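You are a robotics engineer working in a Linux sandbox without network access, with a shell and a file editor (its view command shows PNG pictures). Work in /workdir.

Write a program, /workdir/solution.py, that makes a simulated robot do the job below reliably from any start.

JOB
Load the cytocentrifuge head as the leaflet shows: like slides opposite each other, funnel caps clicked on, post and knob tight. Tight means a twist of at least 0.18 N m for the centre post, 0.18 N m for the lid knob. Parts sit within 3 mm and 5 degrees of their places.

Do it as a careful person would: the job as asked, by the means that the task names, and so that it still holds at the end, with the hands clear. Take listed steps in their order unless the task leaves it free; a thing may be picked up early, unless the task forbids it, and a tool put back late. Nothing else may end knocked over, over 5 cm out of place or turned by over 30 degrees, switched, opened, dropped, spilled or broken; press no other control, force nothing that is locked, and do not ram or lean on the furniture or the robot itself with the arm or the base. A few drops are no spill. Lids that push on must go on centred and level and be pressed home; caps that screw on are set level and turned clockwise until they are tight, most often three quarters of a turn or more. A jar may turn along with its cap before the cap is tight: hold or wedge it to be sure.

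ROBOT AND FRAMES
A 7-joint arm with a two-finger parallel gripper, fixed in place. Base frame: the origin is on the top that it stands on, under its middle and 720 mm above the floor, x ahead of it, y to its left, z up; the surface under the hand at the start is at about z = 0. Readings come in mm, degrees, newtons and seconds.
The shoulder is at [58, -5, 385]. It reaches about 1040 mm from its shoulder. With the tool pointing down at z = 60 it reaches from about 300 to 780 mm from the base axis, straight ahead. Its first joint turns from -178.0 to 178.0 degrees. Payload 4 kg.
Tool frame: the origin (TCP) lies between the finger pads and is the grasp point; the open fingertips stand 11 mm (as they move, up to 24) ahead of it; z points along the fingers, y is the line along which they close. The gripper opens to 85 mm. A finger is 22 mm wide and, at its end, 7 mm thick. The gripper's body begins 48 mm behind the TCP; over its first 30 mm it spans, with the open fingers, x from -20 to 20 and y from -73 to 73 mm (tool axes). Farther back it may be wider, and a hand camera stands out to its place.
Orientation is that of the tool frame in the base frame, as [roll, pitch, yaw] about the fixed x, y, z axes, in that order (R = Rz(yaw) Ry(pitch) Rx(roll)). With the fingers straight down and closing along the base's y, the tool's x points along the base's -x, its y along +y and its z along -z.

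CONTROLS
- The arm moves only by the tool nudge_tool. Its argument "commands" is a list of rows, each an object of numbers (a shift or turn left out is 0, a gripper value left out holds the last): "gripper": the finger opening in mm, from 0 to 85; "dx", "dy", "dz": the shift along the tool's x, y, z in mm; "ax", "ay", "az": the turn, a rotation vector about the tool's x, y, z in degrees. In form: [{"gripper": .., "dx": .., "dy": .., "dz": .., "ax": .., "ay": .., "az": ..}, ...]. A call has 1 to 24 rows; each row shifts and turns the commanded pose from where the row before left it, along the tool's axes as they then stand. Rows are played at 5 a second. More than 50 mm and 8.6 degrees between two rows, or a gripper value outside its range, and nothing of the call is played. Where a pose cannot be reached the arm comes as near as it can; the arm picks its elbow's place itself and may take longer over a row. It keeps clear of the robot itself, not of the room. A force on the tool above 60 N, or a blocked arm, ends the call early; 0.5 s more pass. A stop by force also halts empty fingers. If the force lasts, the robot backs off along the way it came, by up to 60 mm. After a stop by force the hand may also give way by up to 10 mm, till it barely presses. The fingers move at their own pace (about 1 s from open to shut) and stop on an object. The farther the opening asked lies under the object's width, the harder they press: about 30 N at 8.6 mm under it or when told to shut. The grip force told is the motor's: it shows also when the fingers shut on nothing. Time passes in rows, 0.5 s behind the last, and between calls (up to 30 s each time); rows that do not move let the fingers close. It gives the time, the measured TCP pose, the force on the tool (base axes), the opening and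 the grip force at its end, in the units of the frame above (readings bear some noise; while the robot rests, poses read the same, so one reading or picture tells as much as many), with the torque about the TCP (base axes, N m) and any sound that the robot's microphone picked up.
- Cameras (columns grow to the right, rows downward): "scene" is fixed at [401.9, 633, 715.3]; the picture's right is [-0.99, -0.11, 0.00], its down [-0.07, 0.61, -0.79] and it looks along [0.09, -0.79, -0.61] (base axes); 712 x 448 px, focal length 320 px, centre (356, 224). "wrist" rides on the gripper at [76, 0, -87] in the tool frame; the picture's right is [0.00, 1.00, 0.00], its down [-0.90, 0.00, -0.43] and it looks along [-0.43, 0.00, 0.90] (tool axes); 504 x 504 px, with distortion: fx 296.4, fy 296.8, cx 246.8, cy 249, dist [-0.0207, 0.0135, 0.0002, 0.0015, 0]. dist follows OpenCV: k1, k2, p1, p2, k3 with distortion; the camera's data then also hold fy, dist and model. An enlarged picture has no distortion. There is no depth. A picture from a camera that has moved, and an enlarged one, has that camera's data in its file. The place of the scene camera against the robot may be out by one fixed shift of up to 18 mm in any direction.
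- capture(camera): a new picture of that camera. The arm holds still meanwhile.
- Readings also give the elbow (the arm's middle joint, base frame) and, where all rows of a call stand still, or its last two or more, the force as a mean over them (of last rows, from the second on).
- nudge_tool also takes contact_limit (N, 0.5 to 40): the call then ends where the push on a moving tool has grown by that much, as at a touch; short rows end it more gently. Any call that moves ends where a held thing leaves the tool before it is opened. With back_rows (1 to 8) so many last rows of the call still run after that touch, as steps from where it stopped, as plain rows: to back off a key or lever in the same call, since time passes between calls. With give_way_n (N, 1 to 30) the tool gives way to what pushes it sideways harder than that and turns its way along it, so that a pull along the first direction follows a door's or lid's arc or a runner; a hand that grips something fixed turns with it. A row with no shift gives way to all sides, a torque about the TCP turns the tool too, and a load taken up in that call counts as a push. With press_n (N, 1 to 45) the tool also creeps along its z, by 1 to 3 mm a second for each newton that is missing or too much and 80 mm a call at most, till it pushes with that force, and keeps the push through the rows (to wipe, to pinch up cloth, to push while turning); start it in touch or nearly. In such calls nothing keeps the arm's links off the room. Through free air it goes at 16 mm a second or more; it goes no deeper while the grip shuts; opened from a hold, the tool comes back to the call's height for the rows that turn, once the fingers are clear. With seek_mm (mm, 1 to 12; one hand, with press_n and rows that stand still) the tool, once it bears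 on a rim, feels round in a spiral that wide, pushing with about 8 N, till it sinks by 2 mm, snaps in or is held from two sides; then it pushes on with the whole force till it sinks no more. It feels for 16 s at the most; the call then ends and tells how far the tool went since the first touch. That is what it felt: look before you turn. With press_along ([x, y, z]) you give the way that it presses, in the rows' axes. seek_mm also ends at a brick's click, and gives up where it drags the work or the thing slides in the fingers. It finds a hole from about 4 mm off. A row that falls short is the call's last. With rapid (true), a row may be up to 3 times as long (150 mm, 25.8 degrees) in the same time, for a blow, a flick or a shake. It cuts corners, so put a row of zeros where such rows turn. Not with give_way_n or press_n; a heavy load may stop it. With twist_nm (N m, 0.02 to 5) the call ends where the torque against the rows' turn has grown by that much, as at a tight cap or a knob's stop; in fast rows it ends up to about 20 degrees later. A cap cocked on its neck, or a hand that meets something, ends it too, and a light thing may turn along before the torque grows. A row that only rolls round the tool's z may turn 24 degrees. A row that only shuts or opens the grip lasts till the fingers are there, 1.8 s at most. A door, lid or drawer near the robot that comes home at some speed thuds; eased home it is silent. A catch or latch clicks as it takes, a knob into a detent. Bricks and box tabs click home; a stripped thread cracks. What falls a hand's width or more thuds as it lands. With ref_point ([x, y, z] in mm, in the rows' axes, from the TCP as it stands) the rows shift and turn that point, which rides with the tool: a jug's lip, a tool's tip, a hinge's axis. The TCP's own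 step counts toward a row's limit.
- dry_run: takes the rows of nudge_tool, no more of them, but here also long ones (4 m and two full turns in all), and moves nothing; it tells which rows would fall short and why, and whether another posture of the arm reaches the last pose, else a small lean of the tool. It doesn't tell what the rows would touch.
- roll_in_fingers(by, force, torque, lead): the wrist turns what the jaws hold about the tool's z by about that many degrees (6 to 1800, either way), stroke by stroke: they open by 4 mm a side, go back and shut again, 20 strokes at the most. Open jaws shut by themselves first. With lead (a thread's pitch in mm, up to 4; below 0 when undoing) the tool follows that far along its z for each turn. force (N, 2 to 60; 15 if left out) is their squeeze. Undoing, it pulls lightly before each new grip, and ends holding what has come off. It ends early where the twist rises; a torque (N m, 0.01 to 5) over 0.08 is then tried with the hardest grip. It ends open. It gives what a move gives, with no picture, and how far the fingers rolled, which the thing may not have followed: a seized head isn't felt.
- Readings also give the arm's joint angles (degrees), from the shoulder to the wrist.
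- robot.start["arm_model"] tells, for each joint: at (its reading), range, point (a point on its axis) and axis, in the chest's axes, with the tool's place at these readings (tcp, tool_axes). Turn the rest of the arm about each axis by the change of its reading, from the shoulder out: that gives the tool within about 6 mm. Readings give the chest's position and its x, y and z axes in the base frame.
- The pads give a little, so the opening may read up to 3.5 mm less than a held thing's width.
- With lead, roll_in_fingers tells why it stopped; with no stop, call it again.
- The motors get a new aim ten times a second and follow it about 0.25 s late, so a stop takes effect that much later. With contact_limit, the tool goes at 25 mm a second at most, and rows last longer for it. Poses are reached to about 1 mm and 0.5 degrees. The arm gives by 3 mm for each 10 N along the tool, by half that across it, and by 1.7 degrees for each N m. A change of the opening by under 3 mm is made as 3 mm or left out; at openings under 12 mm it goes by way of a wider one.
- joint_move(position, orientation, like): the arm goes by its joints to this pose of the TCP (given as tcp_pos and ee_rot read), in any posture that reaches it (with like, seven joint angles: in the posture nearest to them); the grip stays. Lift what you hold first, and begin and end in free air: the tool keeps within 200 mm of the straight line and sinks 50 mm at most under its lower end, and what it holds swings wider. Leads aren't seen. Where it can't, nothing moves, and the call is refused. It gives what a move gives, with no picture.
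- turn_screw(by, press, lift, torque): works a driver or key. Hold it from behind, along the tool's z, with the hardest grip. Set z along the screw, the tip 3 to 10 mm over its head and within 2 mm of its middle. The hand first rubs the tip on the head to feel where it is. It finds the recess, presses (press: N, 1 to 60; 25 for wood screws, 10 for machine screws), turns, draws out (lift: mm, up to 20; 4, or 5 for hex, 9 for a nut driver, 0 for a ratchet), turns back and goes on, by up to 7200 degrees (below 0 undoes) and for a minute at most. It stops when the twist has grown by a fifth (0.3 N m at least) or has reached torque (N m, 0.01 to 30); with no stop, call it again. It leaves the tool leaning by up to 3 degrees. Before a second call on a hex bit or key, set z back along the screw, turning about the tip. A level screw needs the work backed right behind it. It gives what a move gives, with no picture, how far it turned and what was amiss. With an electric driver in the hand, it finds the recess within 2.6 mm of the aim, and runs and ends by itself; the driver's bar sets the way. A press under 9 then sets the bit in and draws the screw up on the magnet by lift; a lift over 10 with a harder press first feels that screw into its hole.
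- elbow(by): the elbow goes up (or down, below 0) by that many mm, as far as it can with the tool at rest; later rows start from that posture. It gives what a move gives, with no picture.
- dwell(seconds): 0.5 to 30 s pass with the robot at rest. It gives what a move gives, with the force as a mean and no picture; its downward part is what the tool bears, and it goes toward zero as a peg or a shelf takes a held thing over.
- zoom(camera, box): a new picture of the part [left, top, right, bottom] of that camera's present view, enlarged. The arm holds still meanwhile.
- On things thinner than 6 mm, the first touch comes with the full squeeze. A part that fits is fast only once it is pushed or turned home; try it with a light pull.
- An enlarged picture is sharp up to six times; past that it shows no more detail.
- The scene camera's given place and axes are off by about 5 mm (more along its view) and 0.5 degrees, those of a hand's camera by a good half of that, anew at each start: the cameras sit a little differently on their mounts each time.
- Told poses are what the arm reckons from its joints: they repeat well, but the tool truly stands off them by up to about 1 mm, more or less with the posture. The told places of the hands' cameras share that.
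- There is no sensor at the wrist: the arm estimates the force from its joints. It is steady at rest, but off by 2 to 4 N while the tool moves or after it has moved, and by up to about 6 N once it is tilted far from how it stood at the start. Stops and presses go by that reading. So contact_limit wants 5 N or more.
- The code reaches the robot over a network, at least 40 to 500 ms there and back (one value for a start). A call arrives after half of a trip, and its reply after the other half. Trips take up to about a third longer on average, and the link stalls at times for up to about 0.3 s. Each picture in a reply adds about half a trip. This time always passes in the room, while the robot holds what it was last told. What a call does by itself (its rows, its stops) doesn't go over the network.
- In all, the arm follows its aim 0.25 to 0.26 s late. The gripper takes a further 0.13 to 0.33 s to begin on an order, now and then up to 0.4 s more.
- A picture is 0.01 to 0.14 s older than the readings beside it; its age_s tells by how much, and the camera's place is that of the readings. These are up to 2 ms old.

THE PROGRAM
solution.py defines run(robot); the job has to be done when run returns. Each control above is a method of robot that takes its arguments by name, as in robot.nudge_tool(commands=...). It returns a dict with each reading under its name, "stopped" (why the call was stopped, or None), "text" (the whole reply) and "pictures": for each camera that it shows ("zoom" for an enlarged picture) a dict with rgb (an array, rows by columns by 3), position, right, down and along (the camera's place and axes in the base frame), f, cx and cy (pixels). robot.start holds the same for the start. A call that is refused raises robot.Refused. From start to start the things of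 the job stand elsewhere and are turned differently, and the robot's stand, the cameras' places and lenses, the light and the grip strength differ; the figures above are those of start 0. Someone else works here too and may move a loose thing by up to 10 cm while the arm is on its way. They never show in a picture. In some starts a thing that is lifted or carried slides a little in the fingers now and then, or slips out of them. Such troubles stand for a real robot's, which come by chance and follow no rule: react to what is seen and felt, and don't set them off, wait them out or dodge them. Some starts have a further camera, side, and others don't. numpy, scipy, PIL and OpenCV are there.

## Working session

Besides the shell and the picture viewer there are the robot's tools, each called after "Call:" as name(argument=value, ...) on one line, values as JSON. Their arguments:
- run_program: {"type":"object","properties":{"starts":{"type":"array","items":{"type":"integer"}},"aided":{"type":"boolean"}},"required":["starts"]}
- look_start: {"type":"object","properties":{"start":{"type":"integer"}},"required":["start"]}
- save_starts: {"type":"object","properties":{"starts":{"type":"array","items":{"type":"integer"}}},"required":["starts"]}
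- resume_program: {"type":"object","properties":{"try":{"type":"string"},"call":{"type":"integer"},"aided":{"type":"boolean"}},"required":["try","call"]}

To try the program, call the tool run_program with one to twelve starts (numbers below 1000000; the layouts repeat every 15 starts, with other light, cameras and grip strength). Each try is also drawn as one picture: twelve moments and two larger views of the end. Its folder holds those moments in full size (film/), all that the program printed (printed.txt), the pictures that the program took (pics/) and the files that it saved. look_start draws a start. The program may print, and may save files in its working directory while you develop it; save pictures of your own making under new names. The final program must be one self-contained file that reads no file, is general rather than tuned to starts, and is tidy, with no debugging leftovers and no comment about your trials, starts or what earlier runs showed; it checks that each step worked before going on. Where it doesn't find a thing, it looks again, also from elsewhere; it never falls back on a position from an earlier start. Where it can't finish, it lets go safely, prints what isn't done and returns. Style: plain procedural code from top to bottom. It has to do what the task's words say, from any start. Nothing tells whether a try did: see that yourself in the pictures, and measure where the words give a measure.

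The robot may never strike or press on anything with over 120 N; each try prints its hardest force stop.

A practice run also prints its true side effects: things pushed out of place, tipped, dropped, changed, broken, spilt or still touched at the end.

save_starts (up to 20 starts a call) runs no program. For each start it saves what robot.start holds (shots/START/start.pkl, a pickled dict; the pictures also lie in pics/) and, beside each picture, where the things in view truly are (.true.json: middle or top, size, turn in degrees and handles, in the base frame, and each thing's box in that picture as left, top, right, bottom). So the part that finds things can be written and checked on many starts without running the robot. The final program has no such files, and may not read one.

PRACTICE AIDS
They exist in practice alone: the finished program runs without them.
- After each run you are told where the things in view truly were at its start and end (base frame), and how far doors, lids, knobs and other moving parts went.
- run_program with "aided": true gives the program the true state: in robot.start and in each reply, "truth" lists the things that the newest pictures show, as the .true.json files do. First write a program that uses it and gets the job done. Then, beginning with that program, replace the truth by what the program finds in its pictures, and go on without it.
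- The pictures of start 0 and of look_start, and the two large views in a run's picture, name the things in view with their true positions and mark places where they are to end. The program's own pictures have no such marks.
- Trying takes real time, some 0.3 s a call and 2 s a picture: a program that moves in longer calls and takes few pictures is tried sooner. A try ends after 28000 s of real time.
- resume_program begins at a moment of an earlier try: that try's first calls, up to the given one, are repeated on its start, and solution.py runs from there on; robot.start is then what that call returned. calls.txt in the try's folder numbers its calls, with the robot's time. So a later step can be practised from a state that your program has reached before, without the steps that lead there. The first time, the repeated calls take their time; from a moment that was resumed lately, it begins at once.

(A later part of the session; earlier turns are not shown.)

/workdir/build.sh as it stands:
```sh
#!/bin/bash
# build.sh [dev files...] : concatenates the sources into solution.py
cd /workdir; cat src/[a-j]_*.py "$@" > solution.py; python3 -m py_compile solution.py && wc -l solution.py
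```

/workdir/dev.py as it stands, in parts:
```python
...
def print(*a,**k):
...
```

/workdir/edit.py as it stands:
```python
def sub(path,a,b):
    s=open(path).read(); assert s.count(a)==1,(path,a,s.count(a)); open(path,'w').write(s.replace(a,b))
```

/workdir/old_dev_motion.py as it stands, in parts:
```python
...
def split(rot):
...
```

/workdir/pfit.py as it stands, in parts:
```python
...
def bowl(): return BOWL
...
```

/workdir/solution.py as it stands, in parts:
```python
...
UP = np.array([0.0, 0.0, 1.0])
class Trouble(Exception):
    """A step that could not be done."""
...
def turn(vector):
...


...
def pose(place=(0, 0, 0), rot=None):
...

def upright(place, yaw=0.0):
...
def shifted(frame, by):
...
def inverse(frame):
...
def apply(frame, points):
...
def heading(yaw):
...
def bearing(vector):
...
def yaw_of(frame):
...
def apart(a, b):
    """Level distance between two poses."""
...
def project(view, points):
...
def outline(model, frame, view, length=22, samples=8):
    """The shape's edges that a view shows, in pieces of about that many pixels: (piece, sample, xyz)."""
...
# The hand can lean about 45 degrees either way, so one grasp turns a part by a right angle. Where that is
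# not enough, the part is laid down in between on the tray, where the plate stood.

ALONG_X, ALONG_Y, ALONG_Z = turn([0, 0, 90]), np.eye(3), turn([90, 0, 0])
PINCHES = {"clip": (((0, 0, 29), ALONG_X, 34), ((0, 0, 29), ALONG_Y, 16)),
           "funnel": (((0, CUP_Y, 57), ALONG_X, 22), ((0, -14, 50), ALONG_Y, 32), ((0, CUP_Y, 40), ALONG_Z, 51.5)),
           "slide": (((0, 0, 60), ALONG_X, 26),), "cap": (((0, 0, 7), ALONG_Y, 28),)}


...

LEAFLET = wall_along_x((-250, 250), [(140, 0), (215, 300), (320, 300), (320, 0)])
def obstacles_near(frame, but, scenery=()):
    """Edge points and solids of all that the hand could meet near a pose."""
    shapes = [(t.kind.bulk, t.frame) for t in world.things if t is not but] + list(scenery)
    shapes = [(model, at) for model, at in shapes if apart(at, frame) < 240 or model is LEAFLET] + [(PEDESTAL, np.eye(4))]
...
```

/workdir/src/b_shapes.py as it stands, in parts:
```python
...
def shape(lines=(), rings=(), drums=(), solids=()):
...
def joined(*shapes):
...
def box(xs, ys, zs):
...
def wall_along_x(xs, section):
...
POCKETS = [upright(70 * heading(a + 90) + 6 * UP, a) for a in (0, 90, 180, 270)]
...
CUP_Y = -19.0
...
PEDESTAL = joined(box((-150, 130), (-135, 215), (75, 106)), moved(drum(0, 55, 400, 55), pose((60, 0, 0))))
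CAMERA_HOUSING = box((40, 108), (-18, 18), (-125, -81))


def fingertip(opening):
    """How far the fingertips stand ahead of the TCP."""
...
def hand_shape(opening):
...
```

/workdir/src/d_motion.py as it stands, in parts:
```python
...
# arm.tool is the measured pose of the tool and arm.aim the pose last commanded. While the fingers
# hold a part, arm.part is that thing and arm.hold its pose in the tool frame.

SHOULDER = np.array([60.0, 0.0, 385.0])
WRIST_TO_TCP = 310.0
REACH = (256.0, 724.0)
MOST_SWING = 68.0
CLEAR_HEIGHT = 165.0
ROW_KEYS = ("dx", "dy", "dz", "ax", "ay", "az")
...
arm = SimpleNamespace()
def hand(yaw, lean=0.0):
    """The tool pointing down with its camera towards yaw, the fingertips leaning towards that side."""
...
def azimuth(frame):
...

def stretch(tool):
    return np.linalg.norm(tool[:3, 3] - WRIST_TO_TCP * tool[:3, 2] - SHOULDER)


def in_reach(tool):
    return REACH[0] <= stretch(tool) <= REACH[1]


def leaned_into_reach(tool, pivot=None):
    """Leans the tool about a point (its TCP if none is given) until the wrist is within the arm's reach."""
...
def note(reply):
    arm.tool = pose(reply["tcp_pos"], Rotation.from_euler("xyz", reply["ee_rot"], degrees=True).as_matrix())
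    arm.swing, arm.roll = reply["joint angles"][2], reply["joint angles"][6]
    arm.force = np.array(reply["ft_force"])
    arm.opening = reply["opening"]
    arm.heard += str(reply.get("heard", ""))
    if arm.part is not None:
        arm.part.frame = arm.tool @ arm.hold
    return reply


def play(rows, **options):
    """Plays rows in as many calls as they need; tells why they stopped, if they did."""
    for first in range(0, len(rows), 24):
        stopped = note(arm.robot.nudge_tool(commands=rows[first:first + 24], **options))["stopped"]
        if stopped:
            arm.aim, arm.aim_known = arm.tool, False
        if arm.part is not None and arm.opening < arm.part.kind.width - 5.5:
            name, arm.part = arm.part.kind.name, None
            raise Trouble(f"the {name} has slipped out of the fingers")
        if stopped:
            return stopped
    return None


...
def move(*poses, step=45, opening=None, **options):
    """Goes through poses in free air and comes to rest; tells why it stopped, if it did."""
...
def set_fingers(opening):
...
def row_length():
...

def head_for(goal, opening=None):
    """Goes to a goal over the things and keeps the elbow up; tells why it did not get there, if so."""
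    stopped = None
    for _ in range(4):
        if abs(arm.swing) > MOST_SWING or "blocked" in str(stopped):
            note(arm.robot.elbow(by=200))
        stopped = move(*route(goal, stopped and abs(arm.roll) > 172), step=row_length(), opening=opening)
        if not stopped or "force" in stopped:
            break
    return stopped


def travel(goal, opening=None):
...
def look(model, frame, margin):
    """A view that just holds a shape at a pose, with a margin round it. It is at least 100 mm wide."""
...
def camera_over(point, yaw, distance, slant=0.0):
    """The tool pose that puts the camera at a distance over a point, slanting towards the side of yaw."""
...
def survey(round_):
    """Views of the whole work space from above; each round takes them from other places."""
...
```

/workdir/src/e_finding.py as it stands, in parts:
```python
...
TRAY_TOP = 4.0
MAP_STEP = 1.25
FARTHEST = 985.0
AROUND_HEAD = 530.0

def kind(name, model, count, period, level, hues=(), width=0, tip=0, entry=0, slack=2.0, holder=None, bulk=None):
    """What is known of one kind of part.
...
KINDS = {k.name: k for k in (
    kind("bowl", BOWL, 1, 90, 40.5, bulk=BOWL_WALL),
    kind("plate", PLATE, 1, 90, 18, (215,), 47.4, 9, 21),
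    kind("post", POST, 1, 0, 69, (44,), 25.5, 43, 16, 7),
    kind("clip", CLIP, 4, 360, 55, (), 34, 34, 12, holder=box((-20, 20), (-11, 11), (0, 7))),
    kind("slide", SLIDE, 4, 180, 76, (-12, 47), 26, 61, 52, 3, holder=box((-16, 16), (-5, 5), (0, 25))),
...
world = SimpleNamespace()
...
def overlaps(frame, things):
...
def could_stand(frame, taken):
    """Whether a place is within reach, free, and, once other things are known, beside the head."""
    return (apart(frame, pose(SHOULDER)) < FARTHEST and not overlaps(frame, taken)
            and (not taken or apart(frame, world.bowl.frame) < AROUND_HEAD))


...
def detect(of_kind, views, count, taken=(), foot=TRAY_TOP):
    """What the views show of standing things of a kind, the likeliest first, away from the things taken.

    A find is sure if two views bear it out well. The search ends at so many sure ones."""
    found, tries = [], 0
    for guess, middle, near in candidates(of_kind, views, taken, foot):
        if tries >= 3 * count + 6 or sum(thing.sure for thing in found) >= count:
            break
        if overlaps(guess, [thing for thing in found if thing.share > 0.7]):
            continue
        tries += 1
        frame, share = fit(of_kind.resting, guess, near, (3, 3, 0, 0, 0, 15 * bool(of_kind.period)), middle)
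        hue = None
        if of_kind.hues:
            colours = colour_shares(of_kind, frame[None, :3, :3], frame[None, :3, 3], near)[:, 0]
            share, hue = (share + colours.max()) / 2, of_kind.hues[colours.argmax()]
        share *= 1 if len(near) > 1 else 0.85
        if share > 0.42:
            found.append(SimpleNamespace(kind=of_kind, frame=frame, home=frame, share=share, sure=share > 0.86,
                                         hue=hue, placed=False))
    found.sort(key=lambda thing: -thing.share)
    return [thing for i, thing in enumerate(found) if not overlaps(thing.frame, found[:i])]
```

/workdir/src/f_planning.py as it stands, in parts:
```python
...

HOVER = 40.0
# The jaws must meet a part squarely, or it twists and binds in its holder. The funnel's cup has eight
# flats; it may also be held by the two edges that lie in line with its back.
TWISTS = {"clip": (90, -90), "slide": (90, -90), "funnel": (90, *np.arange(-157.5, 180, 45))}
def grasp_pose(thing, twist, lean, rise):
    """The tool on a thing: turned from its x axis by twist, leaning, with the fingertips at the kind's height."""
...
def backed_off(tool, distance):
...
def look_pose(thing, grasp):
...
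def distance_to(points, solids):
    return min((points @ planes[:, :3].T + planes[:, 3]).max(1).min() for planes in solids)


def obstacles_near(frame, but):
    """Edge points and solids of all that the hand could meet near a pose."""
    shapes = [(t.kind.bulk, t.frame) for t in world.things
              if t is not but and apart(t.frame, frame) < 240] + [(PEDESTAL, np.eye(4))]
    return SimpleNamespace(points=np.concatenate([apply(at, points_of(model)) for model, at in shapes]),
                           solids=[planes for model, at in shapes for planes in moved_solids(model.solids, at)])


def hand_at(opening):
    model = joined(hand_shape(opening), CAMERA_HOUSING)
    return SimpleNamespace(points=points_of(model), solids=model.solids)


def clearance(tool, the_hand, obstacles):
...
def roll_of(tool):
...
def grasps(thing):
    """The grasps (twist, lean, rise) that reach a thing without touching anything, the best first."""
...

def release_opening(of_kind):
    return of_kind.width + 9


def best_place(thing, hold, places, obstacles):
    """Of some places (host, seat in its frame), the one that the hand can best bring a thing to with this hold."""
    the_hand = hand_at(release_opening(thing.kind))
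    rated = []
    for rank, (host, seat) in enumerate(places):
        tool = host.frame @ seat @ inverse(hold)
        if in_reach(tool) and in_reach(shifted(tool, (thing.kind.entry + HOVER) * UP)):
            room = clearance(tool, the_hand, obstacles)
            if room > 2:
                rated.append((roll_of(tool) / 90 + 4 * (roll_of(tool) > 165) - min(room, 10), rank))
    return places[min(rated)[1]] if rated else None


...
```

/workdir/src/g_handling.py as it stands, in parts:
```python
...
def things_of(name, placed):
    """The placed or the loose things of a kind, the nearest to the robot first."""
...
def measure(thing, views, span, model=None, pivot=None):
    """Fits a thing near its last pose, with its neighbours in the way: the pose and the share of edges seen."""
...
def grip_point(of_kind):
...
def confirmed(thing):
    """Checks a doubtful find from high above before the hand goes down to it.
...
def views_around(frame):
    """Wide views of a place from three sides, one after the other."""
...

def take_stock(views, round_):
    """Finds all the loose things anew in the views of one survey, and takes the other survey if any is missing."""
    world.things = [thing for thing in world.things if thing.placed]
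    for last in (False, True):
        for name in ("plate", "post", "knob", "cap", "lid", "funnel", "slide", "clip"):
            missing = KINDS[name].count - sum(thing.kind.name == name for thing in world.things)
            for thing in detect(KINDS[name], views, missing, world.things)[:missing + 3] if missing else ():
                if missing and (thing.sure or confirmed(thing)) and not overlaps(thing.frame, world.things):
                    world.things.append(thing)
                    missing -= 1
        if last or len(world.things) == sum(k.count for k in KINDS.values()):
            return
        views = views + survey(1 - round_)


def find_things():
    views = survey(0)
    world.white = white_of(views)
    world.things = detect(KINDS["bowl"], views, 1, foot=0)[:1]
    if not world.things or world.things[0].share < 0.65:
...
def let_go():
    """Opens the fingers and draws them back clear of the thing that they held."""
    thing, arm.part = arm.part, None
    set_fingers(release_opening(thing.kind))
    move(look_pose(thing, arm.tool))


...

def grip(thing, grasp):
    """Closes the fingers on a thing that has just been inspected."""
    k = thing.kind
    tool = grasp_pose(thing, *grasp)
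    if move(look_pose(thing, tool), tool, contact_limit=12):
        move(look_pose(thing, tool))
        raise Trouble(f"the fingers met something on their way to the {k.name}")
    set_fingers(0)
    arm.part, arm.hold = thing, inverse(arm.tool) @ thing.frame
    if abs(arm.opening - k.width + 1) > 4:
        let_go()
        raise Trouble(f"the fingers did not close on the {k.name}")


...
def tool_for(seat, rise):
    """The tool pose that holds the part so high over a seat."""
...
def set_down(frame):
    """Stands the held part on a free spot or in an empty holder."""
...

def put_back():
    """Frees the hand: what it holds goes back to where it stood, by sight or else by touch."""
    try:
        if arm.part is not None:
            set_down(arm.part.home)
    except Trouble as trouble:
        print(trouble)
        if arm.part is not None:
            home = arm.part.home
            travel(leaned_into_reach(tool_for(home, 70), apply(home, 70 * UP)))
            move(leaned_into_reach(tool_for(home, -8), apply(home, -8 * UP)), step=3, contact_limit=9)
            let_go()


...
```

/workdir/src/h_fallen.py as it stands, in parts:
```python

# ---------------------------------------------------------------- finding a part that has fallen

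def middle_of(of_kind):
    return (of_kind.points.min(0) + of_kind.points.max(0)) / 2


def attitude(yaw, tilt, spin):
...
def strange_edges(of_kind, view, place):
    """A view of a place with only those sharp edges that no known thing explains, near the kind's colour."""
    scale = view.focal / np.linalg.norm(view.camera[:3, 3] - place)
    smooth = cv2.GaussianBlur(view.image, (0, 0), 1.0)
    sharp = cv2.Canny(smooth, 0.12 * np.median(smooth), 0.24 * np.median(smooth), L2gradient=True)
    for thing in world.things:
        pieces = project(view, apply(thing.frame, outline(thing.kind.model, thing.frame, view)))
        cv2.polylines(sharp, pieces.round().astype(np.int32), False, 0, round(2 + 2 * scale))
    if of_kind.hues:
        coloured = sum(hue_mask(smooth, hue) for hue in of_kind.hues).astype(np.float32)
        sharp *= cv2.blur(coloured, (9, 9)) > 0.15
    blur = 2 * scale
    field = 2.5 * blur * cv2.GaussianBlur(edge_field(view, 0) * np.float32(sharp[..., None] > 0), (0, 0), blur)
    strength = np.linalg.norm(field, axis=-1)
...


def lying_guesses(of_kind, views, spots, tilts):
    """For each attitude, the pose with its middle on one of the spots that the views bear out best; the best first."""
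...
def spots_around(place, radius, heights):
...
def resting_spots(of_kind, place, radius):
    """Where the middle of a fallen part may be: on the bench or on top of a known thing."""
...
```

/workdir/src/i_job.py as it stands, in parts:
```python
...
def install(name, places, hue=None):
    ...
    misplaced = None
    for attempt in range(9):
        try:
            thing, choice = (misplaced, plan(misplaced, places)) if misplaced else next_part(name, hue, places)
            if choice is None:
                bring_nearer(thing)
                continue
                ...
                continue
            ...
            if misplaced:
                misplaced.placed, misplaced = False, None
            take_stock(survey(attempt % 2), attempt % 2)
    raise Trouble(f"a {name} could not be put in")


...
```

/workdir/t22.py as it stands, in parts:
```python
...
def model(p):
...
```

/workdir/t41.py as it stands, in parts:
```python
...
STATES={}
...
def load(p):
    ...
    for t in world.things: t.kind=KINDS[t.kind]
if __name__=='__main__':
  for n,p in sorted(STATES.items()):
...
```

```bash
cd /workdir && cp -r src src_v6 && python3 - <<'E'
from edit import sub
# shapes
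sub('src/b_shapes.py','''CAMERA_HOUSING = box((40, 108), (-18, 18), (-125, -81))
''','''LEAFLET = wall_along_x((-250, 250), [(140, 0), (215, 300), (320, 300), (320, 0)])
CAMERA_HOUSING = box((40, 108), (-18, 18), (-125, -81))
WRIST = box((-45, 45), (-45, 45), (-350, -150))
''')
# motion
sub('src/d_motion.py','''# hold a part, arm.part is that thing and arm.hold its pose in the tool frame.''','''# hold a part, arm.part is that thing, arm.hold its pose in the tool frame and arm.width its width there.''')
sub('src/d_motion.py','''REACH = (256.0, 724.0)
''','''REACH = (256.0, 724.0)
OFF_AXIS = 215.0
''')
sub('src/d_motion.py','''def stretch(tool):
    return np.linalg.norm(tool[:3, 3] - WRIST_TO_TCP * tool[:3, 2] - SHOULDER)


def in_reach(tool):
    return REACH[0] <= stretch(tool) <= REACH[1]
''','''def shoulder_to_wrist(tool):
    return tool[:3, 3] - WRIST_TO_TCP * tool[:3, 2] - SHOULDER


def stretch(tool):
    return np.linalg.norm(shoulder_to_wrist(tool))


def in_reach(tool):
    return REACH[0] <= stretch(tool) <= REACH[1] and np.linalg.norm(shoulder_to_wrist(tool)[:2]) >= OFF_AXIS
''')
sub('src/d_motion.py','''    arm.swing, arm.roll = reply["joint angles"][2], reply["joint angles"][6]
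''','''    arm.sweep, _, arm.swing, *_, arm.roll = reply["joint angles"]
''')
sub('src/d_motion.py','''        if arm.part is not None and arm.opening < arm.part.kind.width - 5.5:
            name, arm.part = arm.part.kind.name, None
            raise Trouble(f"the {name} has slipped out of the fingers")
''','''        if arm.part is not None and arm.opening < arm.width - 5.5:
            thing, arm.part = arm.part, None
            thing.placed, thing.fallen = False, True
            raise Trouble(f"the {thing.kind.name} has slipped out of the fingers")
''')
sub('src/d_motion.py','''def head_for(goal, opening=None):
    """Goes to a goal over the things and keeps the elbow up; tells why it did not get there, if so."""
    stopped = None
    for _ in range(4):
''','''def unwind():
    """Brings an arm that reaches backwards over its shoulder to face the work again, high over the bench."""
    move(leaned_into_reach(shifted(arm.aim, max(0, 420 - arm.aim[2, 3]) * UP)), step=row_length())
    note(arm.robot.joint_move(position=[500, 0, 420], orientation=[180, 0, 0], like=[0, 20, 0, 80, 0, 80, 0]))
    arm.aim, arm.aim_known = arm.tool, False


def head_for(goal, opening=None):
    """Goes to a goal over the things and keeps the elbow up; tells why it did not get there, if so."""
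    stopped = None
    for _ in range(4):
        if abs(arm.sweep) > 140:
            unwind()
''')
# finding
sub('src/e_finding.py','''    return (apart(frame, pose(SHOULDER)) < FARTHEST and not overlaps(frame, taken)
''','''    return (NEAREST < apart(frame, pose(SHOULDER)) < FARTHEST and not overlaps(frame, taken)
''')
sub('src/e_finding.py','''FARTHEST = 985.0
''','''NEAREST, FARTHEST = 125.0, 985.0
''')
sub('src/e_finding.py','''hue=hue, placed=False))''','''hue=hue, placed=False, fallen=False))''')
# planning
sub('src/f_planning.py','''def obstacles_near(frame, but):
    """Edge points and solids of all that the hand could meet near a pose."""
    shapes = [(t.kind.bulk, t.frame) for t in world.things
              if t is not but and apart(t.frame, frame) < 240] + [(PEDESTAL, np.eye(4))]
''','''def obstacles_near(frame, but, more=()):
    """Edge points and solids of all that the hand could meet near a pose, and of more shapes at their poses."""
    shapes = [(t.kind.bulk, t.frame) for t in world.things
              if t is not but and apart(t.frame, frame) < 240] + [(PEDESTAL, np.eye(4)), *more]
''')
sub('src/f_planning.py','''joined(hand_shape(opening), CAMERA_HOUSING)''','''joined(hand_shape(opening), CAMERA_HOUSING, WRIST)''')
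sub('src/f_planning.py','''def release_opening(of_kind):
    return of_kind.width + 9


''','')
sub('src/f_planning.py','''hand_at(release_opening(thing.kind))''','''hand_at(thing.kind.width + RELEASE)''')
sub('src/f_planning.py','''HOVER = 40.0
''','''HOVER = 40.0
RELEASE = 9.0
''')
# handling
sub('src/g_handling.py','''    set_fingers(release_opening(thing.kind))''','''    set_fingers(arm.width + RELEASE)''')
sub('src/g_handling.py','''def grip(thing, grasp):
    """Closes the fingers on a thing that has just been inspected."""
    k = thing.kind
    tool = grasp_pose(thing, *grasp)
    if move(look_pose(thing, tool), tool, contact_limit=12):
        move(look_pose(thing, tool))
        raise Trouble(f"the fingers met something on their way to the {k.name}")
    set_fingers(0)
    arm.part, arm.hold = thing, inverse(arm.tool) @ thing.frame
    if abs(arm.opening - k.width + 1) > 4:
        let_go()
        raise Trouble(f"the fingers did not close on the {k.name}")
''','''def grip(thing, tool, width):
    """Goes on to a tool pose and closes the fingers on a thing that has just been measured."""
    if move(look_pose(thing, tool), tool, contact_limit=12):
        move(look_pose(thing, tool))
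        raise Trouble(f"the fingers met something on their way to the {thing.kind.name}")
    set_fingers(0)
    arm.part, arm.hold, arm.width = thing, inverse(arm.tool) @ thing.frame, width
    if abs(arm.opening - width + 1) > 4:
        let_go()
        raise Trouble(f"the fingers did not close on the {thing.kind.name}")
''')
sub('src/g_handling.py','''    grip(thing, grasp)
    way =''','''    grip(thing, grasp_pose(thing, *grasp), thing.kind.width)
    way =''')
sub('src/g_handling.py','''    """Finds all the loose things anew in the views of one survey, and takes the other survey if any is missing."""
    world.things = [thing for thing in world.things if thing.placed]
    for last in (False, True):
        for name in ("plate", "post", "knob", "cap", "lid", "funnel", "slide", "clip"):
            missing = KINDS[name].count - sum(thing.kind.name == name for thing in world.things)
            for thing in detect(KINDS[name], views, missing, world.things)[:missing + 3] if missing else ():
                if missing and (thing.sure or confirmed(thing)) and not overlaps(thing.frame, world.things):
                    world.things.append(thing)
                    missing -= 1
        if last or len(world.things) == sum(k.count for k in KINDS.values()):
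            return
        views = views + survey(1 - round_)
''','''    """Finds all the loose things anew in the views of one survey, and takes the other survey if any is missing.

    A thing that was known before and now stands nowhere counts as fallen."""
    before = [thing for thing in world.things if not thing.placed]
    world.things = [thing for thing in world.things if thing.placed]
    for last in (False, True):
        for k in map(KINDS.get, ("plate", "post", "knob", "cap", "lid", "funnel", "slide", "clip")):
            for thing in detect(k, views, missing(k), world.things)[:missing(k) + 3] if missing(k) else ():
                if missing(k) and (thing.sure or confirmed(thing)) and not overlaps(thing.frame, world.things):
                    world.things.append(thing)
        if last or not any(map(missing, KINDS.values())):
            break
        views = views + survey(1 - round_)
    for thing in before:
        if missing(thing.kind) and not overlaps(thing.frame, things_of(thing.kind.name, False)):
            thing.fallen = not confirmed(thing)
            world.things.append(thing)
''')
sub('src/g_handling.py','''def take_stock(views, round_):''','''def missing(of_kind):
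    return of_kind.count - sum(thing.kind is of_kind for thing in world.things)


def take_stock(views, round_):''')
# job
sub('src/i_job.py','''            grip(thing, grasp)
''','''            grip(thing, grasp_pose(thing, *grasp), thing.kind.width)
''')
sub('src/i_job.py','''    for attempt in range(9):
        try:
            thing, choice''','''    for attempt in range(9):
        for thing in fallen_things():
            stand_up(thing)
        try:
            thing, choice''')
sub('src/i_job.py','''                misplaced.placed, misplaced = False, None
            take_stock(survey(attempt % 2), attempt % 2)
''','''                misplaced.placed, misplaced.fallen, misplaced = False, True, None
            if not fallen_things():
                take_stock(survey(attempt % 2), attempt % 2)
''')
sub('src/h_fallen.py','''    for thing in world.things:
        pieces = project(view, apply(thing.frame, outline(thing.kind.model, thing.frame, view)))
''','''    for thing in (thing for thing in world.things if not thing.fallen):
        pieces = project(view, apply(thing.frame, outline(thing.kind.model, thing.frame, view)))
''')
sub('src/h_fallen.py','''    for thing in world.things:
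        beside =''','''    for thing in (thing for thing in world.things if not thing.fallen):
        beside =''')
sub('src/h_fallen.py','''def middle_of(of_kind):''','''def fallen_things():
    return [thing for thing in world.things if thing.fallen]


def home_of(name):
    for thing in world.things:
        if thing.kind.name == name:
            return thing.home
    raise Trouble(f"the {name} is not to be found")


def scenery():
    """The holders on the trays, and the room behind the trays where the leaflet stands: shapes and their poses."""
    plate, lid = home_of("plate"), home_of("lid")
    row = upright((plate + lid)[:3, 3] * (0.5, 0.5, 0), bearing((lid - plate)[:3, 3]))
    row = row @ upright((0, 0, 0), 180 * ((inverse(row) @ home_of("slide"))[1, 3] > 0))
    return [(LEAFLET, row)] + [(t.kind.holder, t.home) for t in world.things
                               if t.kind.holder and apart(t.home, plate) > 60]


def middle_of(of_kind):''')
open('src/h_fallen.py','a').write('''

def close_views(thing, place):
    """Views of a place from three sides, from as near as the room allows."""
    obstacles, the_hand = obstacles_near(pose(place), thing, scenery()), hand_at(85)
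    radius, views = thing.kind.radius / 2 + thing.kind.height / 2 + 12, []
    for side in (0, -100, 100):
        for distance in (260, 320, 380, 440):
            tool = camera_over(place, azimuth(pose(place)) + side, distance, 22)
            if all(clearance(tool @ upright((0, 0, 0), a), the_hand, obstacles) > 12 for a in range(0, 360, 90)):
                break
        head_for(tool, opening=85)
        views.append(look(shape(rings=[(0, 0, 0, radius)]), pose(place), 0))
    return views


def lies_at(thing, place):
    """Looks closely whether a thing lies with its middle at a place; if so, it gets its pose."""
    k = thing.kind
    views = close_views(thing, place)

    def rated(guess, span):
        thing.frame = guess
        frame, share = measure(thing, views, span, pivot=middle_of(k))
        pieces = sum(len(outline(k.model, frame, view)) for view in views)
        return share * pieces / (pieces + 12), frame

    before = thing.frame
    guesses = lying_guesses(k, views, spots_around(place, 14, range(-12, 13, 4)), range(0, 181, 45))
    fits = sorted((rated(guess, (5, 5, 5, 20, 20, 25)) for _, guess in guesses[:12]), key=lambda result: -result[0])
    share, frame = max((rated(guess, (2, 2, 2, 6, 6, 8)) for _, guess in fits[:4]), key=lambda result: result[0],
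                       default=(0, before))
    thing.frame = frame if share > LIES_THERE else before
    return share > LIES_THERE


def find_fallen(thing):
    """Searches the bench for a thing, patch by patch outward from where it was last."""
    k = thing.kind
    last = pose(apply(thing.frame, middle_of(k)) * (1, 1, 0))
    patches = [shifted(last, 180 * (i * heading(0) + j * heading(60))) for i in range(-5, 6) for j in range(-5, 6)]
    for patch in sorted(patches, key=lambda patch: apart(patch, last)):
        if patch[0, 3] < NEAREST or not could_stand(patch, ()) or apart(patch, world.bowl.frame) > AROUND_HEAD:
            continue
        tried = []
        spots = resting_spots(k, patch[:3, 3], 110)
        for _, guess in lying_guesses(k, sum(views_around(patch), []), spots, (0, 90, 180)):
            place = apply(guess, middle_of(k))
            if len(tried) < 3 and all(np.linalg.norm((place - other)[:2]) > 20 for other in tried):
                tried.append(place)
                if lies_at(thing, place):
                    return
    raise Trouble(f"the fallen {k.name} is not to be found")


# ---------------------------------------------------------------- standing a fallen part up again
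# The hand can lean about 45 degrees either way, so one grasp turns a part by a right angle. Where that
# is not enough, the part is laid down in between on the tray, where the plate stood.

def jaw_lines(of_kind):
    """Where the jaws can meet a part: a point on it, the turn that brings y onto their line, and the width."""
    if of_kind.name == "funnel":
        return [((0, CUP_Y, 40), turn([90, 0, 0]), 51.5)] + [((0, CUP_Y, 63), turn([0, 0, 22.5 + a]), 21)
                                                             for a in (0, 45, 90, 135)]
    if of_kind.name == "clip":
        return [((0, 0, 29), turn([0, 0, 90]), 34), ((0, 0, 29), np.eye(3), 16)]
    return [(grip_point(of_kind), turn([0, 0, 90]), of_kind.width)]


def pinches(of_kind):
    """The ways to hold a part from any side, each with the tool's pose in the part's frame."""
    itself, found = SimpleNamespace(points=of_kind.points, solids=of_kind.model.solids), []
    for point, jaws, width in jaw_lines(of_kind):
        the_hand = hand_at(width + RELEASE)
        for spin, aside, depth in itertools.product(range(0, 360, 15), (-5, 0, 5), (3, 6, 9)):
            tool = pose(point, jaws @ turn([0, spin, 0])) @ pose((aside, 0, depth - fingertip(width)))
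            if clearance(tool, the_hand, itself) > 1.2:
                found += [SimpleNamespace(tool=tool @ upright((0, 0, 0), flip), width=width, hand=the_hand,
                                          flaw=abs(aside) - 2 * depth) for flip in (0, 180)]
    return found


def usable(all_pinches, thing, frame):
    """A pose of a thing, and what counts against each pinch that the hand can take there, by the pinch's number."""
    obstacles = obstacles_near(frame, thing, scenery())
    floor = min(apply(frame, thing.kind.points)[:, 2].min(), TRAY_TOP)
    costs = {}
    for number, pinch in enumerate(all_pinches):
        tool = frame @ pinch.tool
        if tool[2, 2] < -0.45 and all(map(in_reach, (tool, backed_off(tool, 30), shifted(tool, 35 * UP)))):
            margins = np.clip(-pinch.hand.points[:, 2] / 6, 1.5, 8)
            if ((apply(tool, pinch.hand.points)[:, 2] - margins).min() > floor
                    and all(clearance(backed_off(tool, back), pinch.hand, obstacles) > 2 for back in (0, 25, 55))):
                costs[number] = pinch.flaw + 40 * tool[2, 2] + roll_of(tool) / 20 + 30 * (roll_of(tool) > 140)
    return frame, costs


def over_tray(of_kind, attitudes_wanted):
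    """Poses just over a free spot of the tray, in some attitudes (tilt, spin) and at any yaw."""
    spot = home_of("lid" if of_kind.name == "lid" else "plate")[:2, 3]
    rots = [attitude(yaw, tilt, spin) for yaw in range(0, 360, 30) for tilt, spin in attitudes_wanted]
    return [pose((*spot - (rot @ middle_of(of_kind))[:2], TRAY_TOP + 3 - (of_kind.points @ rot[2]).min()), rot)
            for rot in rots]


def standing_places(thing):
    """Where a thing will stand when it is let go. A cap drops onto its rim even from a slant."""
    k = thing.kind
    if k.name in ("funnel", "slide"):
        others = [other for other in things_of(k.name, False) if other is not thing]
        return [other.home for other in world.things if other.kind is k and not overlaps(other.home, others)]
    return over_tray(k, [(0, 0), (30, 0), (30, 180)] if k.name == "cap" else [(0, 0)])


def next_regrasp(thing):
    """The first step on the shortest way to stand a thing up: its pose, the pinch, and where to put it."""
    k, all_pinches = thing.kind, pinches(thing.kind)
    starts = [usable(all_pinches, thing, thing.frame @ upright((0, 0, 0), spin))
              for spin in range(0, 360, k.period or 15)]
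    goals, rests = [usable(all_pinches, thing, frame) for frame in standing_places(thing)], None
    for _ in range(4):
        steps = [(costs[n] + others[n], frame, all_pinches[n], goal)
                 for frame, costs in starts for goal, others in goals for n in costs.keys() & others.keys()]
        if steps:
            return min(steps, key=lambda step: step[0])[1:]
        rests = rests or [usable(all_pinches, thing, frame) for frame in over_tray(k, RESTS.get(k.name, ON_ITS_SIDE))]
        goals = [(frame, costs) for frame, costs in rests if any(costs.keys() & others.keys() for _, others in goals)]
    raise Trouble(f"the fallen {k.name} cannot be picked up as it lies")


def regrasp(thing, frame, pinch, goal):
    """Picks a thing up with a pinch and puts it down at a goal, by sight into a holder and else by touch."""
    thing.frame, tool = frame, frame @ pinch.tool
    travel(look_pose(thing, tool), opening=pinch.width + RELEASE)
    grip(thing, tool, pinch.width)
    if move(shifted(arm.aim, 35 * UP), step=7):
        let_go()
        raise Trouble(f"the {thing.kind.name} sticks where it lies")
    if any(goal is other.home for other in world.things):
        set_down(goal)
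    else:
        lay_down(goal)


def stands_free(thing):
    return thing.frame[2, 2] > 0.997 and thing.frame[2, 3] < TRAY_TOP + 2 and any(grasps(thing))


def stand_up(thing):
    """Finds a fallen part and turns it from grasp to grasp until it stands on the bench again."""
    find_fallen(thing)
    for _ in range(9):
        if stands_free(thing):
            foot = TRAY_TOP * (thing.frame[2, 3] > TRAY_TOP / 2)
            thing.frame, thing.fallen = upright((*thing.frame[:2, 3], foot), yaw_of(thing.frame)), False
            return
        frame, pinch, goal = next_regrasp(thing)
        try:
            regrasp(thing, frame, pinch, goal)
        except Trouble as trouble:
            print(trouble)
            if arm.part is not None:
                lay_down(frame)
        if not lies_at(thing, apply(thing.frame, middle_of(thing.kind))):
            find_fallen(thing)
    raise Trouble(f"the fallen {thing.kind.name} could not be stood up")
''')
sub('src/h_fallen.py','''# ---------------------------------------------------------------- finding a part that has fallen
''','''# ---------------------------------------------------------------- finding a part that has fallen

LIES_THERE = 0.66

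''')
sub('src/h_fallen.py','''where the plate stood.

''','''where the plate stood.

ON_ITS_SIDE = [(90, 0), (90, 180)]
RESTS = {"clip": [(90, spin) for spin in (0, 90, 180, 270)], "funnel": [(81, 62), (90, 180), (81, -62)]}


''')
sub('src/g_handling.py','''def put_back():''','''def lay_down(frame):
    """Lowers the held part to about a pose until it touches, and lets go."""
    travel(leaned_into_reach(tool_for(frame, 70), frame[:3, 3] + 70 * UP))
    for rise, step in ((6, 3), (-10, 1.4)):
        if move(leaned_into_reach(tool_for(frame, rise), frame[:3, 3] + rise * UP), step=step, contact_limit=9):
            break
    let_go()


def put_back():''')
sub('src/g_handling.py','''            home = arm.part.home
            travel(leaned_into_reach(tool_for(home, 70), apply(home, 70 * UP)))
            move(leaned_into_reach(tool_for(home, -8), apply(home, -8 * UP)), step=3, contact_limit=9)
            let_go()
''','''            lay_down(arm.part.home)
''')
E
./build.sh && python3 lint.py; awk 'length>120' solution.py
cat > t43.py <<'E'
from t41 import *
def tilt(f): return math.degrees(math.acos(np.clip(f[2,2],-1,1)))
def stage(name):
    order=['plate','post','clip','slide','funnel','cap','lid','knob']
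    for t in world.things:
        t.fallen=False
        if t.kind.name in order[:order.index(name)]:
            t.placed=True; k=t.kind.name; B=world.bowl.frame; i=[o for o in world.things if o.kind is t.kind]; i=[j for j,o in enumerate(i) if o is t][0]
            P=B@pose((0,0,12)); C=P@POCKETS[i]
            t.frame={'plate':P,'post':P@pose((0,0,24.5)),'clip':C,'slide':C@pose((0,4.2,6)),'funnel':C@pose((0,-2,6)),'cap':C@pose((0,-21,63.5)),'lid':B@pose((0,0,32))}[k]
def desc(f): return 'tilt%.0f up%s yaw%.0f'%(tilt(f),f[2,:3].round(1),bearing(f[:3,2]) if 20<tilt(f)<160 else yaw_of(f))
def chain(t):
    for i in range(6):
        t0=time.time()
        try: f,p,g=next_regrasp(t)
        except Trouble: print('   none %.0fs'%(time.time()-t0),flush=True); break
        print('  ',desc(f),'w',p.width,'flaw',p.flaw,'lean %.0f/%.0f'%(180-tilt(f@p.tool),180-tilt(g@p.tool)),'roll %.0f/%.0f'%(roll_of(f@p.tool),roll_of(g@p.tool)),'->',desc(g),g[:3,3].round(),'%.0fs'%(time.time()-t0),flush=True)
        t.frame=shifted(g,-3*UP)
        if tilt(g)<40: break
if __name__=='__main__':
  for a in sys.argv[1:]:
    n,name,ti,sp=a.split(':'); load(STATES[int(n)]); stage(name); t=things_of(name,False)[-1]; k=t.kind
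    t.frame=shifted(over_tray(k,[(int(ti),int(sp))])[1],-3*UP); print(a,len(pinches(k)))
    chain(t)
E
timeout 550 python3 t43.py 0:cap:90:0 0:cap:180:0 0:knob:180:0 0:post:90:90 0:clip:90:0 0:clip:180:0 > o1.txt 2>&1 &
timeout 550 python3 t43.py 0:funnel:90:180 0:funnel:81:62 0:funnel:81:-62; wait; cat o1.txt
```

```text
1727 solution.py
unused run
0:funnel:90:180 860
   none 40s
0:funnel:81:62 860
   tilt81 up[0.9 0.5 0.2] yaw-60 w 21 flaw -1 lean 22/60 roll 70/2 -> tilt0 up[0. 0. 1.] yaw142 [ 891. -217.    4.] 1s
0:funnel:81:-62 860
   none 40s
0:cap:90:0 432
   tilt90 up[0. 1. 0.] yaw-60 w 28 flaw -18 lean 15/45 roll 76/79 -> tilt30 up[0.  0.5 0.9] yaw-60 [311.  78.  14.] 30s
0:cap:180:0 432
   none 53s
0:knob:180:0 432
   tilt180 up[ 0. -0. -1.] yaw-75 w 34 flaw -6 lean 30/60 roll 2/80 -> tilt90 up[ 0. -1.  0.] yaw-60 [307.  84.  24.] 41s
   tilt90 up[ 0. -1.  0.] yaw-60 w 34 flaw -12 lean 45/45 roll 106/16 -> tilt0 up[0. 0. 1.] yaw90 [312.  75.   7.] 15s
0:post:90:90 432
   tilt90 up[ 0. -1.  0.] yaw-60 w 25.5 flaw -13 lean 45/45 roll 104/16 -> tilt0 up[0. 0. 1.] yaw90 [312.  75.   7.] 19s
0:clip:90:0 864
   tilt90 up[0. 1. 0.] yaw-60 w 34 flaw -1 lean 45/45 roll 106/16 -> tilt0 up[0. 0. 1.] yaw-90 [312.  75.   7.] 22s
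0:clip:180:0 864
   tilt180 up[ 0.  0. -1.] yaw30 w 34 flaw -7 lean 45/45 roll 73/78 -> tilt90 up[0. 1. 0.] yaw-60 [298. 100.  15.] 74s
   tilt90 up[0. 1. 0.] yaw-60 w 34 flaw -1 lean 45/45 roll 106/16 -> tilt0 up[0. 0. 1.] yaw-90 [312.  75.   7.] 24s
```

```bash
cd /workdir && cat > t47.py <<'E'
from t43 import *
load(STATES[0]); stage('funnel'); t=things_of('funnel',False)[-1]; k=t.kind
P=pinches(k)
def d(n):
    p=P[n]; return 'w%.0f y%s z%s cam%s flaw%d'%(p.width,p.tool[:3,1].round(1),p.tool[:3,2].round(2),p.tool[:3,0].round(1),p.flaw)
G=[usable(P,t,f) for f in standing_places(t)]
print('goal',len(G[0][1])); print(sorted(set(d(n).split(' cam')[0].split(' z')[1] for n in G[0][1])))
S={}
for att in RESTS['funnel']:
    R=[usable(P,t,f) for f in over_tray(k,[att])]; S[att]=set().union(*[c.keys() for _,c in R])
    print(att,len(S[att]),'with goal',[d(n) for n in S[att]&G[0][1].keys()])
for a,b in itertools.combinations(S,2): print(a,b,[d(n) for n in S[a]&S[b]][:6])
print([d(n) for n in range(len(P)) if P[n].width>40][:10])
E
python3 t47.py
```

```text
goal 19
['[-0.27 -0.65 -0.71]', '[-0.46 -0.19 -0.87]', '[-0.65 -0.27 -0.71]', '[-0.8   0.33 -0.5 ]', '[-0.8  -0.33 -0.5 ]']
(81, 62) 23 with goal ['w21 y[ 0.4 -0.9 -0. ] z[-0.46 -0.19 -0.87] cam[ 0.8  0.3 -0.5] flaw-6', 'w21 y[-0.4  0.9  0. ] z[-0.65 -0.27 -0.71] cam[-0.7 -0.3  0.7] flaw-1', 'w21 y[ 0.4 -0.9 -0. ] z[-0.65 -0.27 -0.71] cam[ 0.7  0.3 -0.7] flaw-1', 'w21 y[-0.4  0.9  0. ] z[-0.8  -0.33 -0.5 ] cam[-0.5 -0.2  0.9] flaw-1', 'w21 y[ 0.4 -0.9 -0. ] z[-0.8  -0.33 -0.5 ] cam[ 0.5  0.2 -0.9] flaw-1', 'w21 y[-0.4  0.9  0. ] z[-0.8  -0.33 -0.5 ] cam[-0.5 -0.2  0.9] flaw-7', 'w21 y[ 0.4 -0.9 -0. ] z[-0.8  -0.33 -0.5 ] cam[ 0.5  0.2 -0.9] flaw-7']
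(90, 180) 350 with goal []
(81, -62) 23 with goal []
(81, 62) (90, 180) []
(81, 62) (81, -62) []
(90, 180) (81, -62) []
['w52 y[0. 0. 1.] z[ 0.97 -0.26  0.  ] cam[ 0.3  1.  -0. ] flaw-1', 'w52 y[-0. -0. -1.] z[ 0.97 -0.26  0.  ] cam[-0.3 -1.   0. ] flaw-1', 'w52 y[0. 0. 1.] z[ 0.97 -0.26  0.  ] cam[ 0.3  1.  -0. ] flaw-7', 'w52 y[-0. -0. -1.] z[ 0.97 -0.26  0.  ] cam[-0.3 -1.   0. ] flaw-7', 'w52 y[0. 0. 1.] z[ 0.97 -0.26  0.  ] cam[ 0.3  1.  -0. ] flaw-13', 'w52 y[-0. -0. -1.] z[ 0.97 -0.26  0.  ] cam[-0.3 -1.   0. ] flaw-13', 'w52 y[0. 0. 1.] z[ 1. -0.  0.] cam[ 0.  1. -0.] flaw-1', 'w52 y[-0. -0. -1.] z[ 1. -0.  0.] cam[-0. -1.  0.] flaw-1', 'w52 y[0. 0. 1.] z[ 1. -0.  0.] cam[ 0.  1. -0.] flaw-7', 'w52 y[-0. -0. -1.] z[ 1. -0.  0.] cam[-0. -1.  0.] flaw-7']
```

```bash
cd /workdir && python3 - <<'E'
from edit import sub
sub('src/h_fallen.py','''ON_ITS_SIDE = [(90, 0), (90, 180)]
RESTS = {"clip": [(90, spin) for spin in (0, 90, 180, 270)], "funnel": [(81, 62), (90, 180), (81, -62)]}


def jaw_lines''','''def ways_to_lie(of_kind):
    """The attitudes (tilt, spin) in which a part can be laid down, each with the one that it then settles in."""
    if of_kind.name == "funnel":
        return [way for s in (-1, 1) for way in (((90, 100 * s), (81, 62 * s)), ((90, 152 * s), (90, 180)))]
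    return [((90, spin), (90, spin)) for spin in range(0, 360, 90 if of_kind.period else 180)]


def jaw_lines''')
sub('src/h_fallen.py','''    return [(grip_point(of_kind), turn([0, 0, 90]), of_kind.width)]
''','''    heights = (3, 8) if of_kind.name == "cap" else (of_kind.tip + 5,)
    return [((0, 0, height), turn([0, 0, 90]), of_kind.width) for height in heights]
''')
s=open('src/h_fallen.py').read()
a=s.index('def usable('); b=s.index('def regrasp(')
s=s[:a]+'''def usable(all_pinches, thing, frame):
    """What counts against each pinch that the hand can take on a thing at a pose, by the pinch's number."""
    obstacles = obstacles_near(frame, thing, scenery())
    floor = min(apply(frame, thing.kind.points)[:, 2].min(), TRAY_TOP)
    costs = {}
    for number, pinch in enumerate(all_pinches):
        tool = frame @ pinch.tool
        if tool[2, 2] < -0.45 and all(map(in_reach, (tool, backed_off(tool, 30), shifted(tool, 35 * UP)))):
            margins = np.clip(-pinch.hand.points[:, 2] / 6, 1.5, 8)
            if ((apply(tool, pinch.hand.points)[:, 2] - margins).min() > floor
                    and all(clearance(backed_off(tool, back), pinch.hand, obstacles) > 2 for back in (0, 25, 55))):
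                costs[number] = pinch.flaw + 40 * tool[2, 2] + roll_of(tool) / 20 + 30 * (roll_of(tool) > 140)
    return costs


def over_tray(of_kind, rot, gap):
    """The pose of a part in some attitude with a gap under it, over a free spot of the tray."""
    place = home_of("lid" if of_kind.name == "lid" else "plate")[:3, 3] - rot @ middle_of(of_kind)
    return pose((*place[:2], TRAY_TOP + gap - (of_kind.points @ rot[2]).min()), rot)


def standing_places(thing):
    """Where a thing will stand when it is let go. A cap drops onto its rim even from a slant."""
    k = thing.kind
    if k.name in ("funnel", "slide"):
        others = [other for other in things_of(k.name, False) if other is not thing]
        return [other.home for other in world.things if other.kind is k and not overlaps(other.home, others)]
    tilts = (-30, 0, 30) if k.name == "cap" else (0,)
    return [over_tray(k, attitude(yaw, tilt, 0), 3) for yaw in range(0, 360, 30) for tilt in tilts]


def next_regrasp(thing):
    """The first step on the shortest way to stand a thing up: its pose, the pinch, and where to put it."""
    k, all_pinches, rests = thing.kind, pinches(thing.kind), []
    starts = [thing.frame @ upright((0, 0, 0), spin) for spin in range(0, 360, k.period or 15)]
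    starts = [(frame, usable(all_pinches, thing, frame)) for frame in starts]
    goals = [(frame, usable(all_pinches, thing, frame)) for frame in standing_places(thing)]
    for _ in range(4):
        steps = [(costs[n] + others[n], frame, all_pinches[n], goal)
                 for frame, costs in starts for goal, others in goals for n in costs.keys() & others.keys()]
        if steps:
            return min(steps, key=lambda step: step[0])[1:]
        for yaw, (laid, settled) in () if rests else itertools.product(range(0, 360, 30), ways_to_lie(k)):
            frames = over_tray(k, attitude(yaw, *laid), 3), over_tray(k, attitude(yaw, *settled), 0)
            rests.append((frames[0], *(usable(all_pinches, thing, frame) for frame in frames)))
        wanted = set().union(*(costs for _, costs in goals))
        goals = [(frame, laying) for frame, laying, taking in rests if wanted & taking.keys()]
    raise Trouble(f"the fallen {k.name} cannot be picked up as it lies")


'''+s[b:]
open('src/h_fallen.py','w').write(s)
sub('src/f_planning.py','''    return min((points @ planes[:, :3].T + planes[:, 3]).max(1).min() for planes in solids)''',
'''    columns = np.vstack([points.T, np.ones(len(points))])
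    return min((planes @ columns).max(0).min() for planes in solids)''')
sub('t43.py',"shifted(over_tray(k,[(int(ti),int(sp))])[1],-3*UP)","over_tray(k,attitude(30,int(ti),int(sp)),0)")
sub('t43.py',"""        t.frame=shifted(g,-3*UP)
""","""        t.frame=shifted(g,-3*UP)
        for laid,settled in ways_to_lie(t.kind):
            if np.allclose(attitude(0,*laid)[2],g[2,:3]): t.frame=over_tray(t.kind,g[:3,:3]@attitude(0,*laid).T@attitude(0,*settled),0)
""")
E
./build.sh
timeout 550 python3 t43.py 0:cap:90:0 0:cap:180:0 0:clip:180:0 4:funnel:81:62 4:funnel:81:-62 4:funnel:90:180 > o1.txt 2>&1 &
timeout 550 python3 t43.py 0:funnel:90:180 0:funnel:81:62 0:funnel:81:-62 11:funnel:81:62 7:funnel:81:62; wait; cat o1.txt
```

```text
1734 solution.py
0:funnel:90:180 860
   tilt90 up[ 0. -1.  0.] yaw-60 w 51.5 flaw -18 lean 15/13 roll 15/75 -> tilt90 up[-0.5 -0.9  0. ] yaw-0 [279.  82.  15.] 22s
   tilt90 up[ 0. -1.  0.] yaw-0 w 51.5 flaw -18 lean 30/50 roll 105/80 -> tilt90 up[ 1.  -0.2  0. ] yaw30 [291.  47.  20.] 22s
   tilt81 up[0.9 0.5 0.2] yaw30 w 21 flaw -1 lean 22/60 roll 9/2 -> tilt0 up[0. 0. 1.] yaw142 [ 891. -217.    4.] 0s
0:funnel:81:62 860
   tilt81 up[0.9 0.5 0.2] yaw-60 w 21 flaw -1 lean 22/60 roll 70/2 -> tilt0 up[0. 0. 1.] yaw142 [ 891. -217.    4.] 0s
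0:funnel:81:-62 860
   none 21s
11:funnel:81:62 860
   tilt81 up[0.9 0.5 0.2] yaw-60 w 21 flaw -1 lean 22/60 roll 104/173 -> tilt0 up[0. 0. 1.] yaw139 [ 948. -194.    4.] 0s
7:funnel:81:62 860
   tilt81 up[0.9 0.5 0.2] yaw-60 w 21 flaw -1 lean 22/60 roll 67/2 -> tilt0 up[0. 0. 1.] yaw140 [ 920. -263.    4.] 0s
0:cap:90:0 864
   tilt90 up[0. 1. 0.] yaw-60 w 28 flaw -18 lean 15/45 roll 75/78 -> tilt30 up[0.  0.5 0.9] yaw-60 [311.  78.  14.] 8s
0:cap:180:0 864
   tilt180 up[ 0. -0. -1.] yaw-135 w 28 flaw -1 lean 45/45 roll 64/15 -> tilt90 up[0. 1. 0.] yaw180 [318.  75.  21.] 21s
   tilt90 up[0. 1. 0.] yaw180 w 28 flaw -13 lean 0/60 roll 163/78 -> tilt30 up[0.  0.5 0.9] yaw-60 [311.  78.  14.] 8s
0:clip:180:0 864
   tilt180 up[ 0.  0. -1.] yaw30 w 34 flaw -7 lean 45/45 roll 73/78 -> tilt90 up[0. 1. 0.] yaw-60 [298. 100.  15.] 17s
   tilt90 up[0. 1. 0.] yaw-60 w 34 flaw -1 lean 45/45 roll 106/16 -> tilt0 up[0. 0. 1.] yaw-90 [312.  75.   7.] 3s
4:funnel:81:62 860
   none 17s
4:funnel:81:-62 860
   tilt81 up[-0.9  0.5  0.2] yaw-60 w 21 flaw -1 lean 22/60 roll 72/77 -> tilt0 up[0. 0. 1.] yaw37 [ 279. -400.    4.] 1s
4:funnel:90:180 860
   tilt90 up[ 0. -1.  0.] yaw-60 w 21 flaw -7 lean 49/45 roll 115/30 -> tilt0 up[0. 0. 1.] yaw37 [ 279. -400.    4.] 1s
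```

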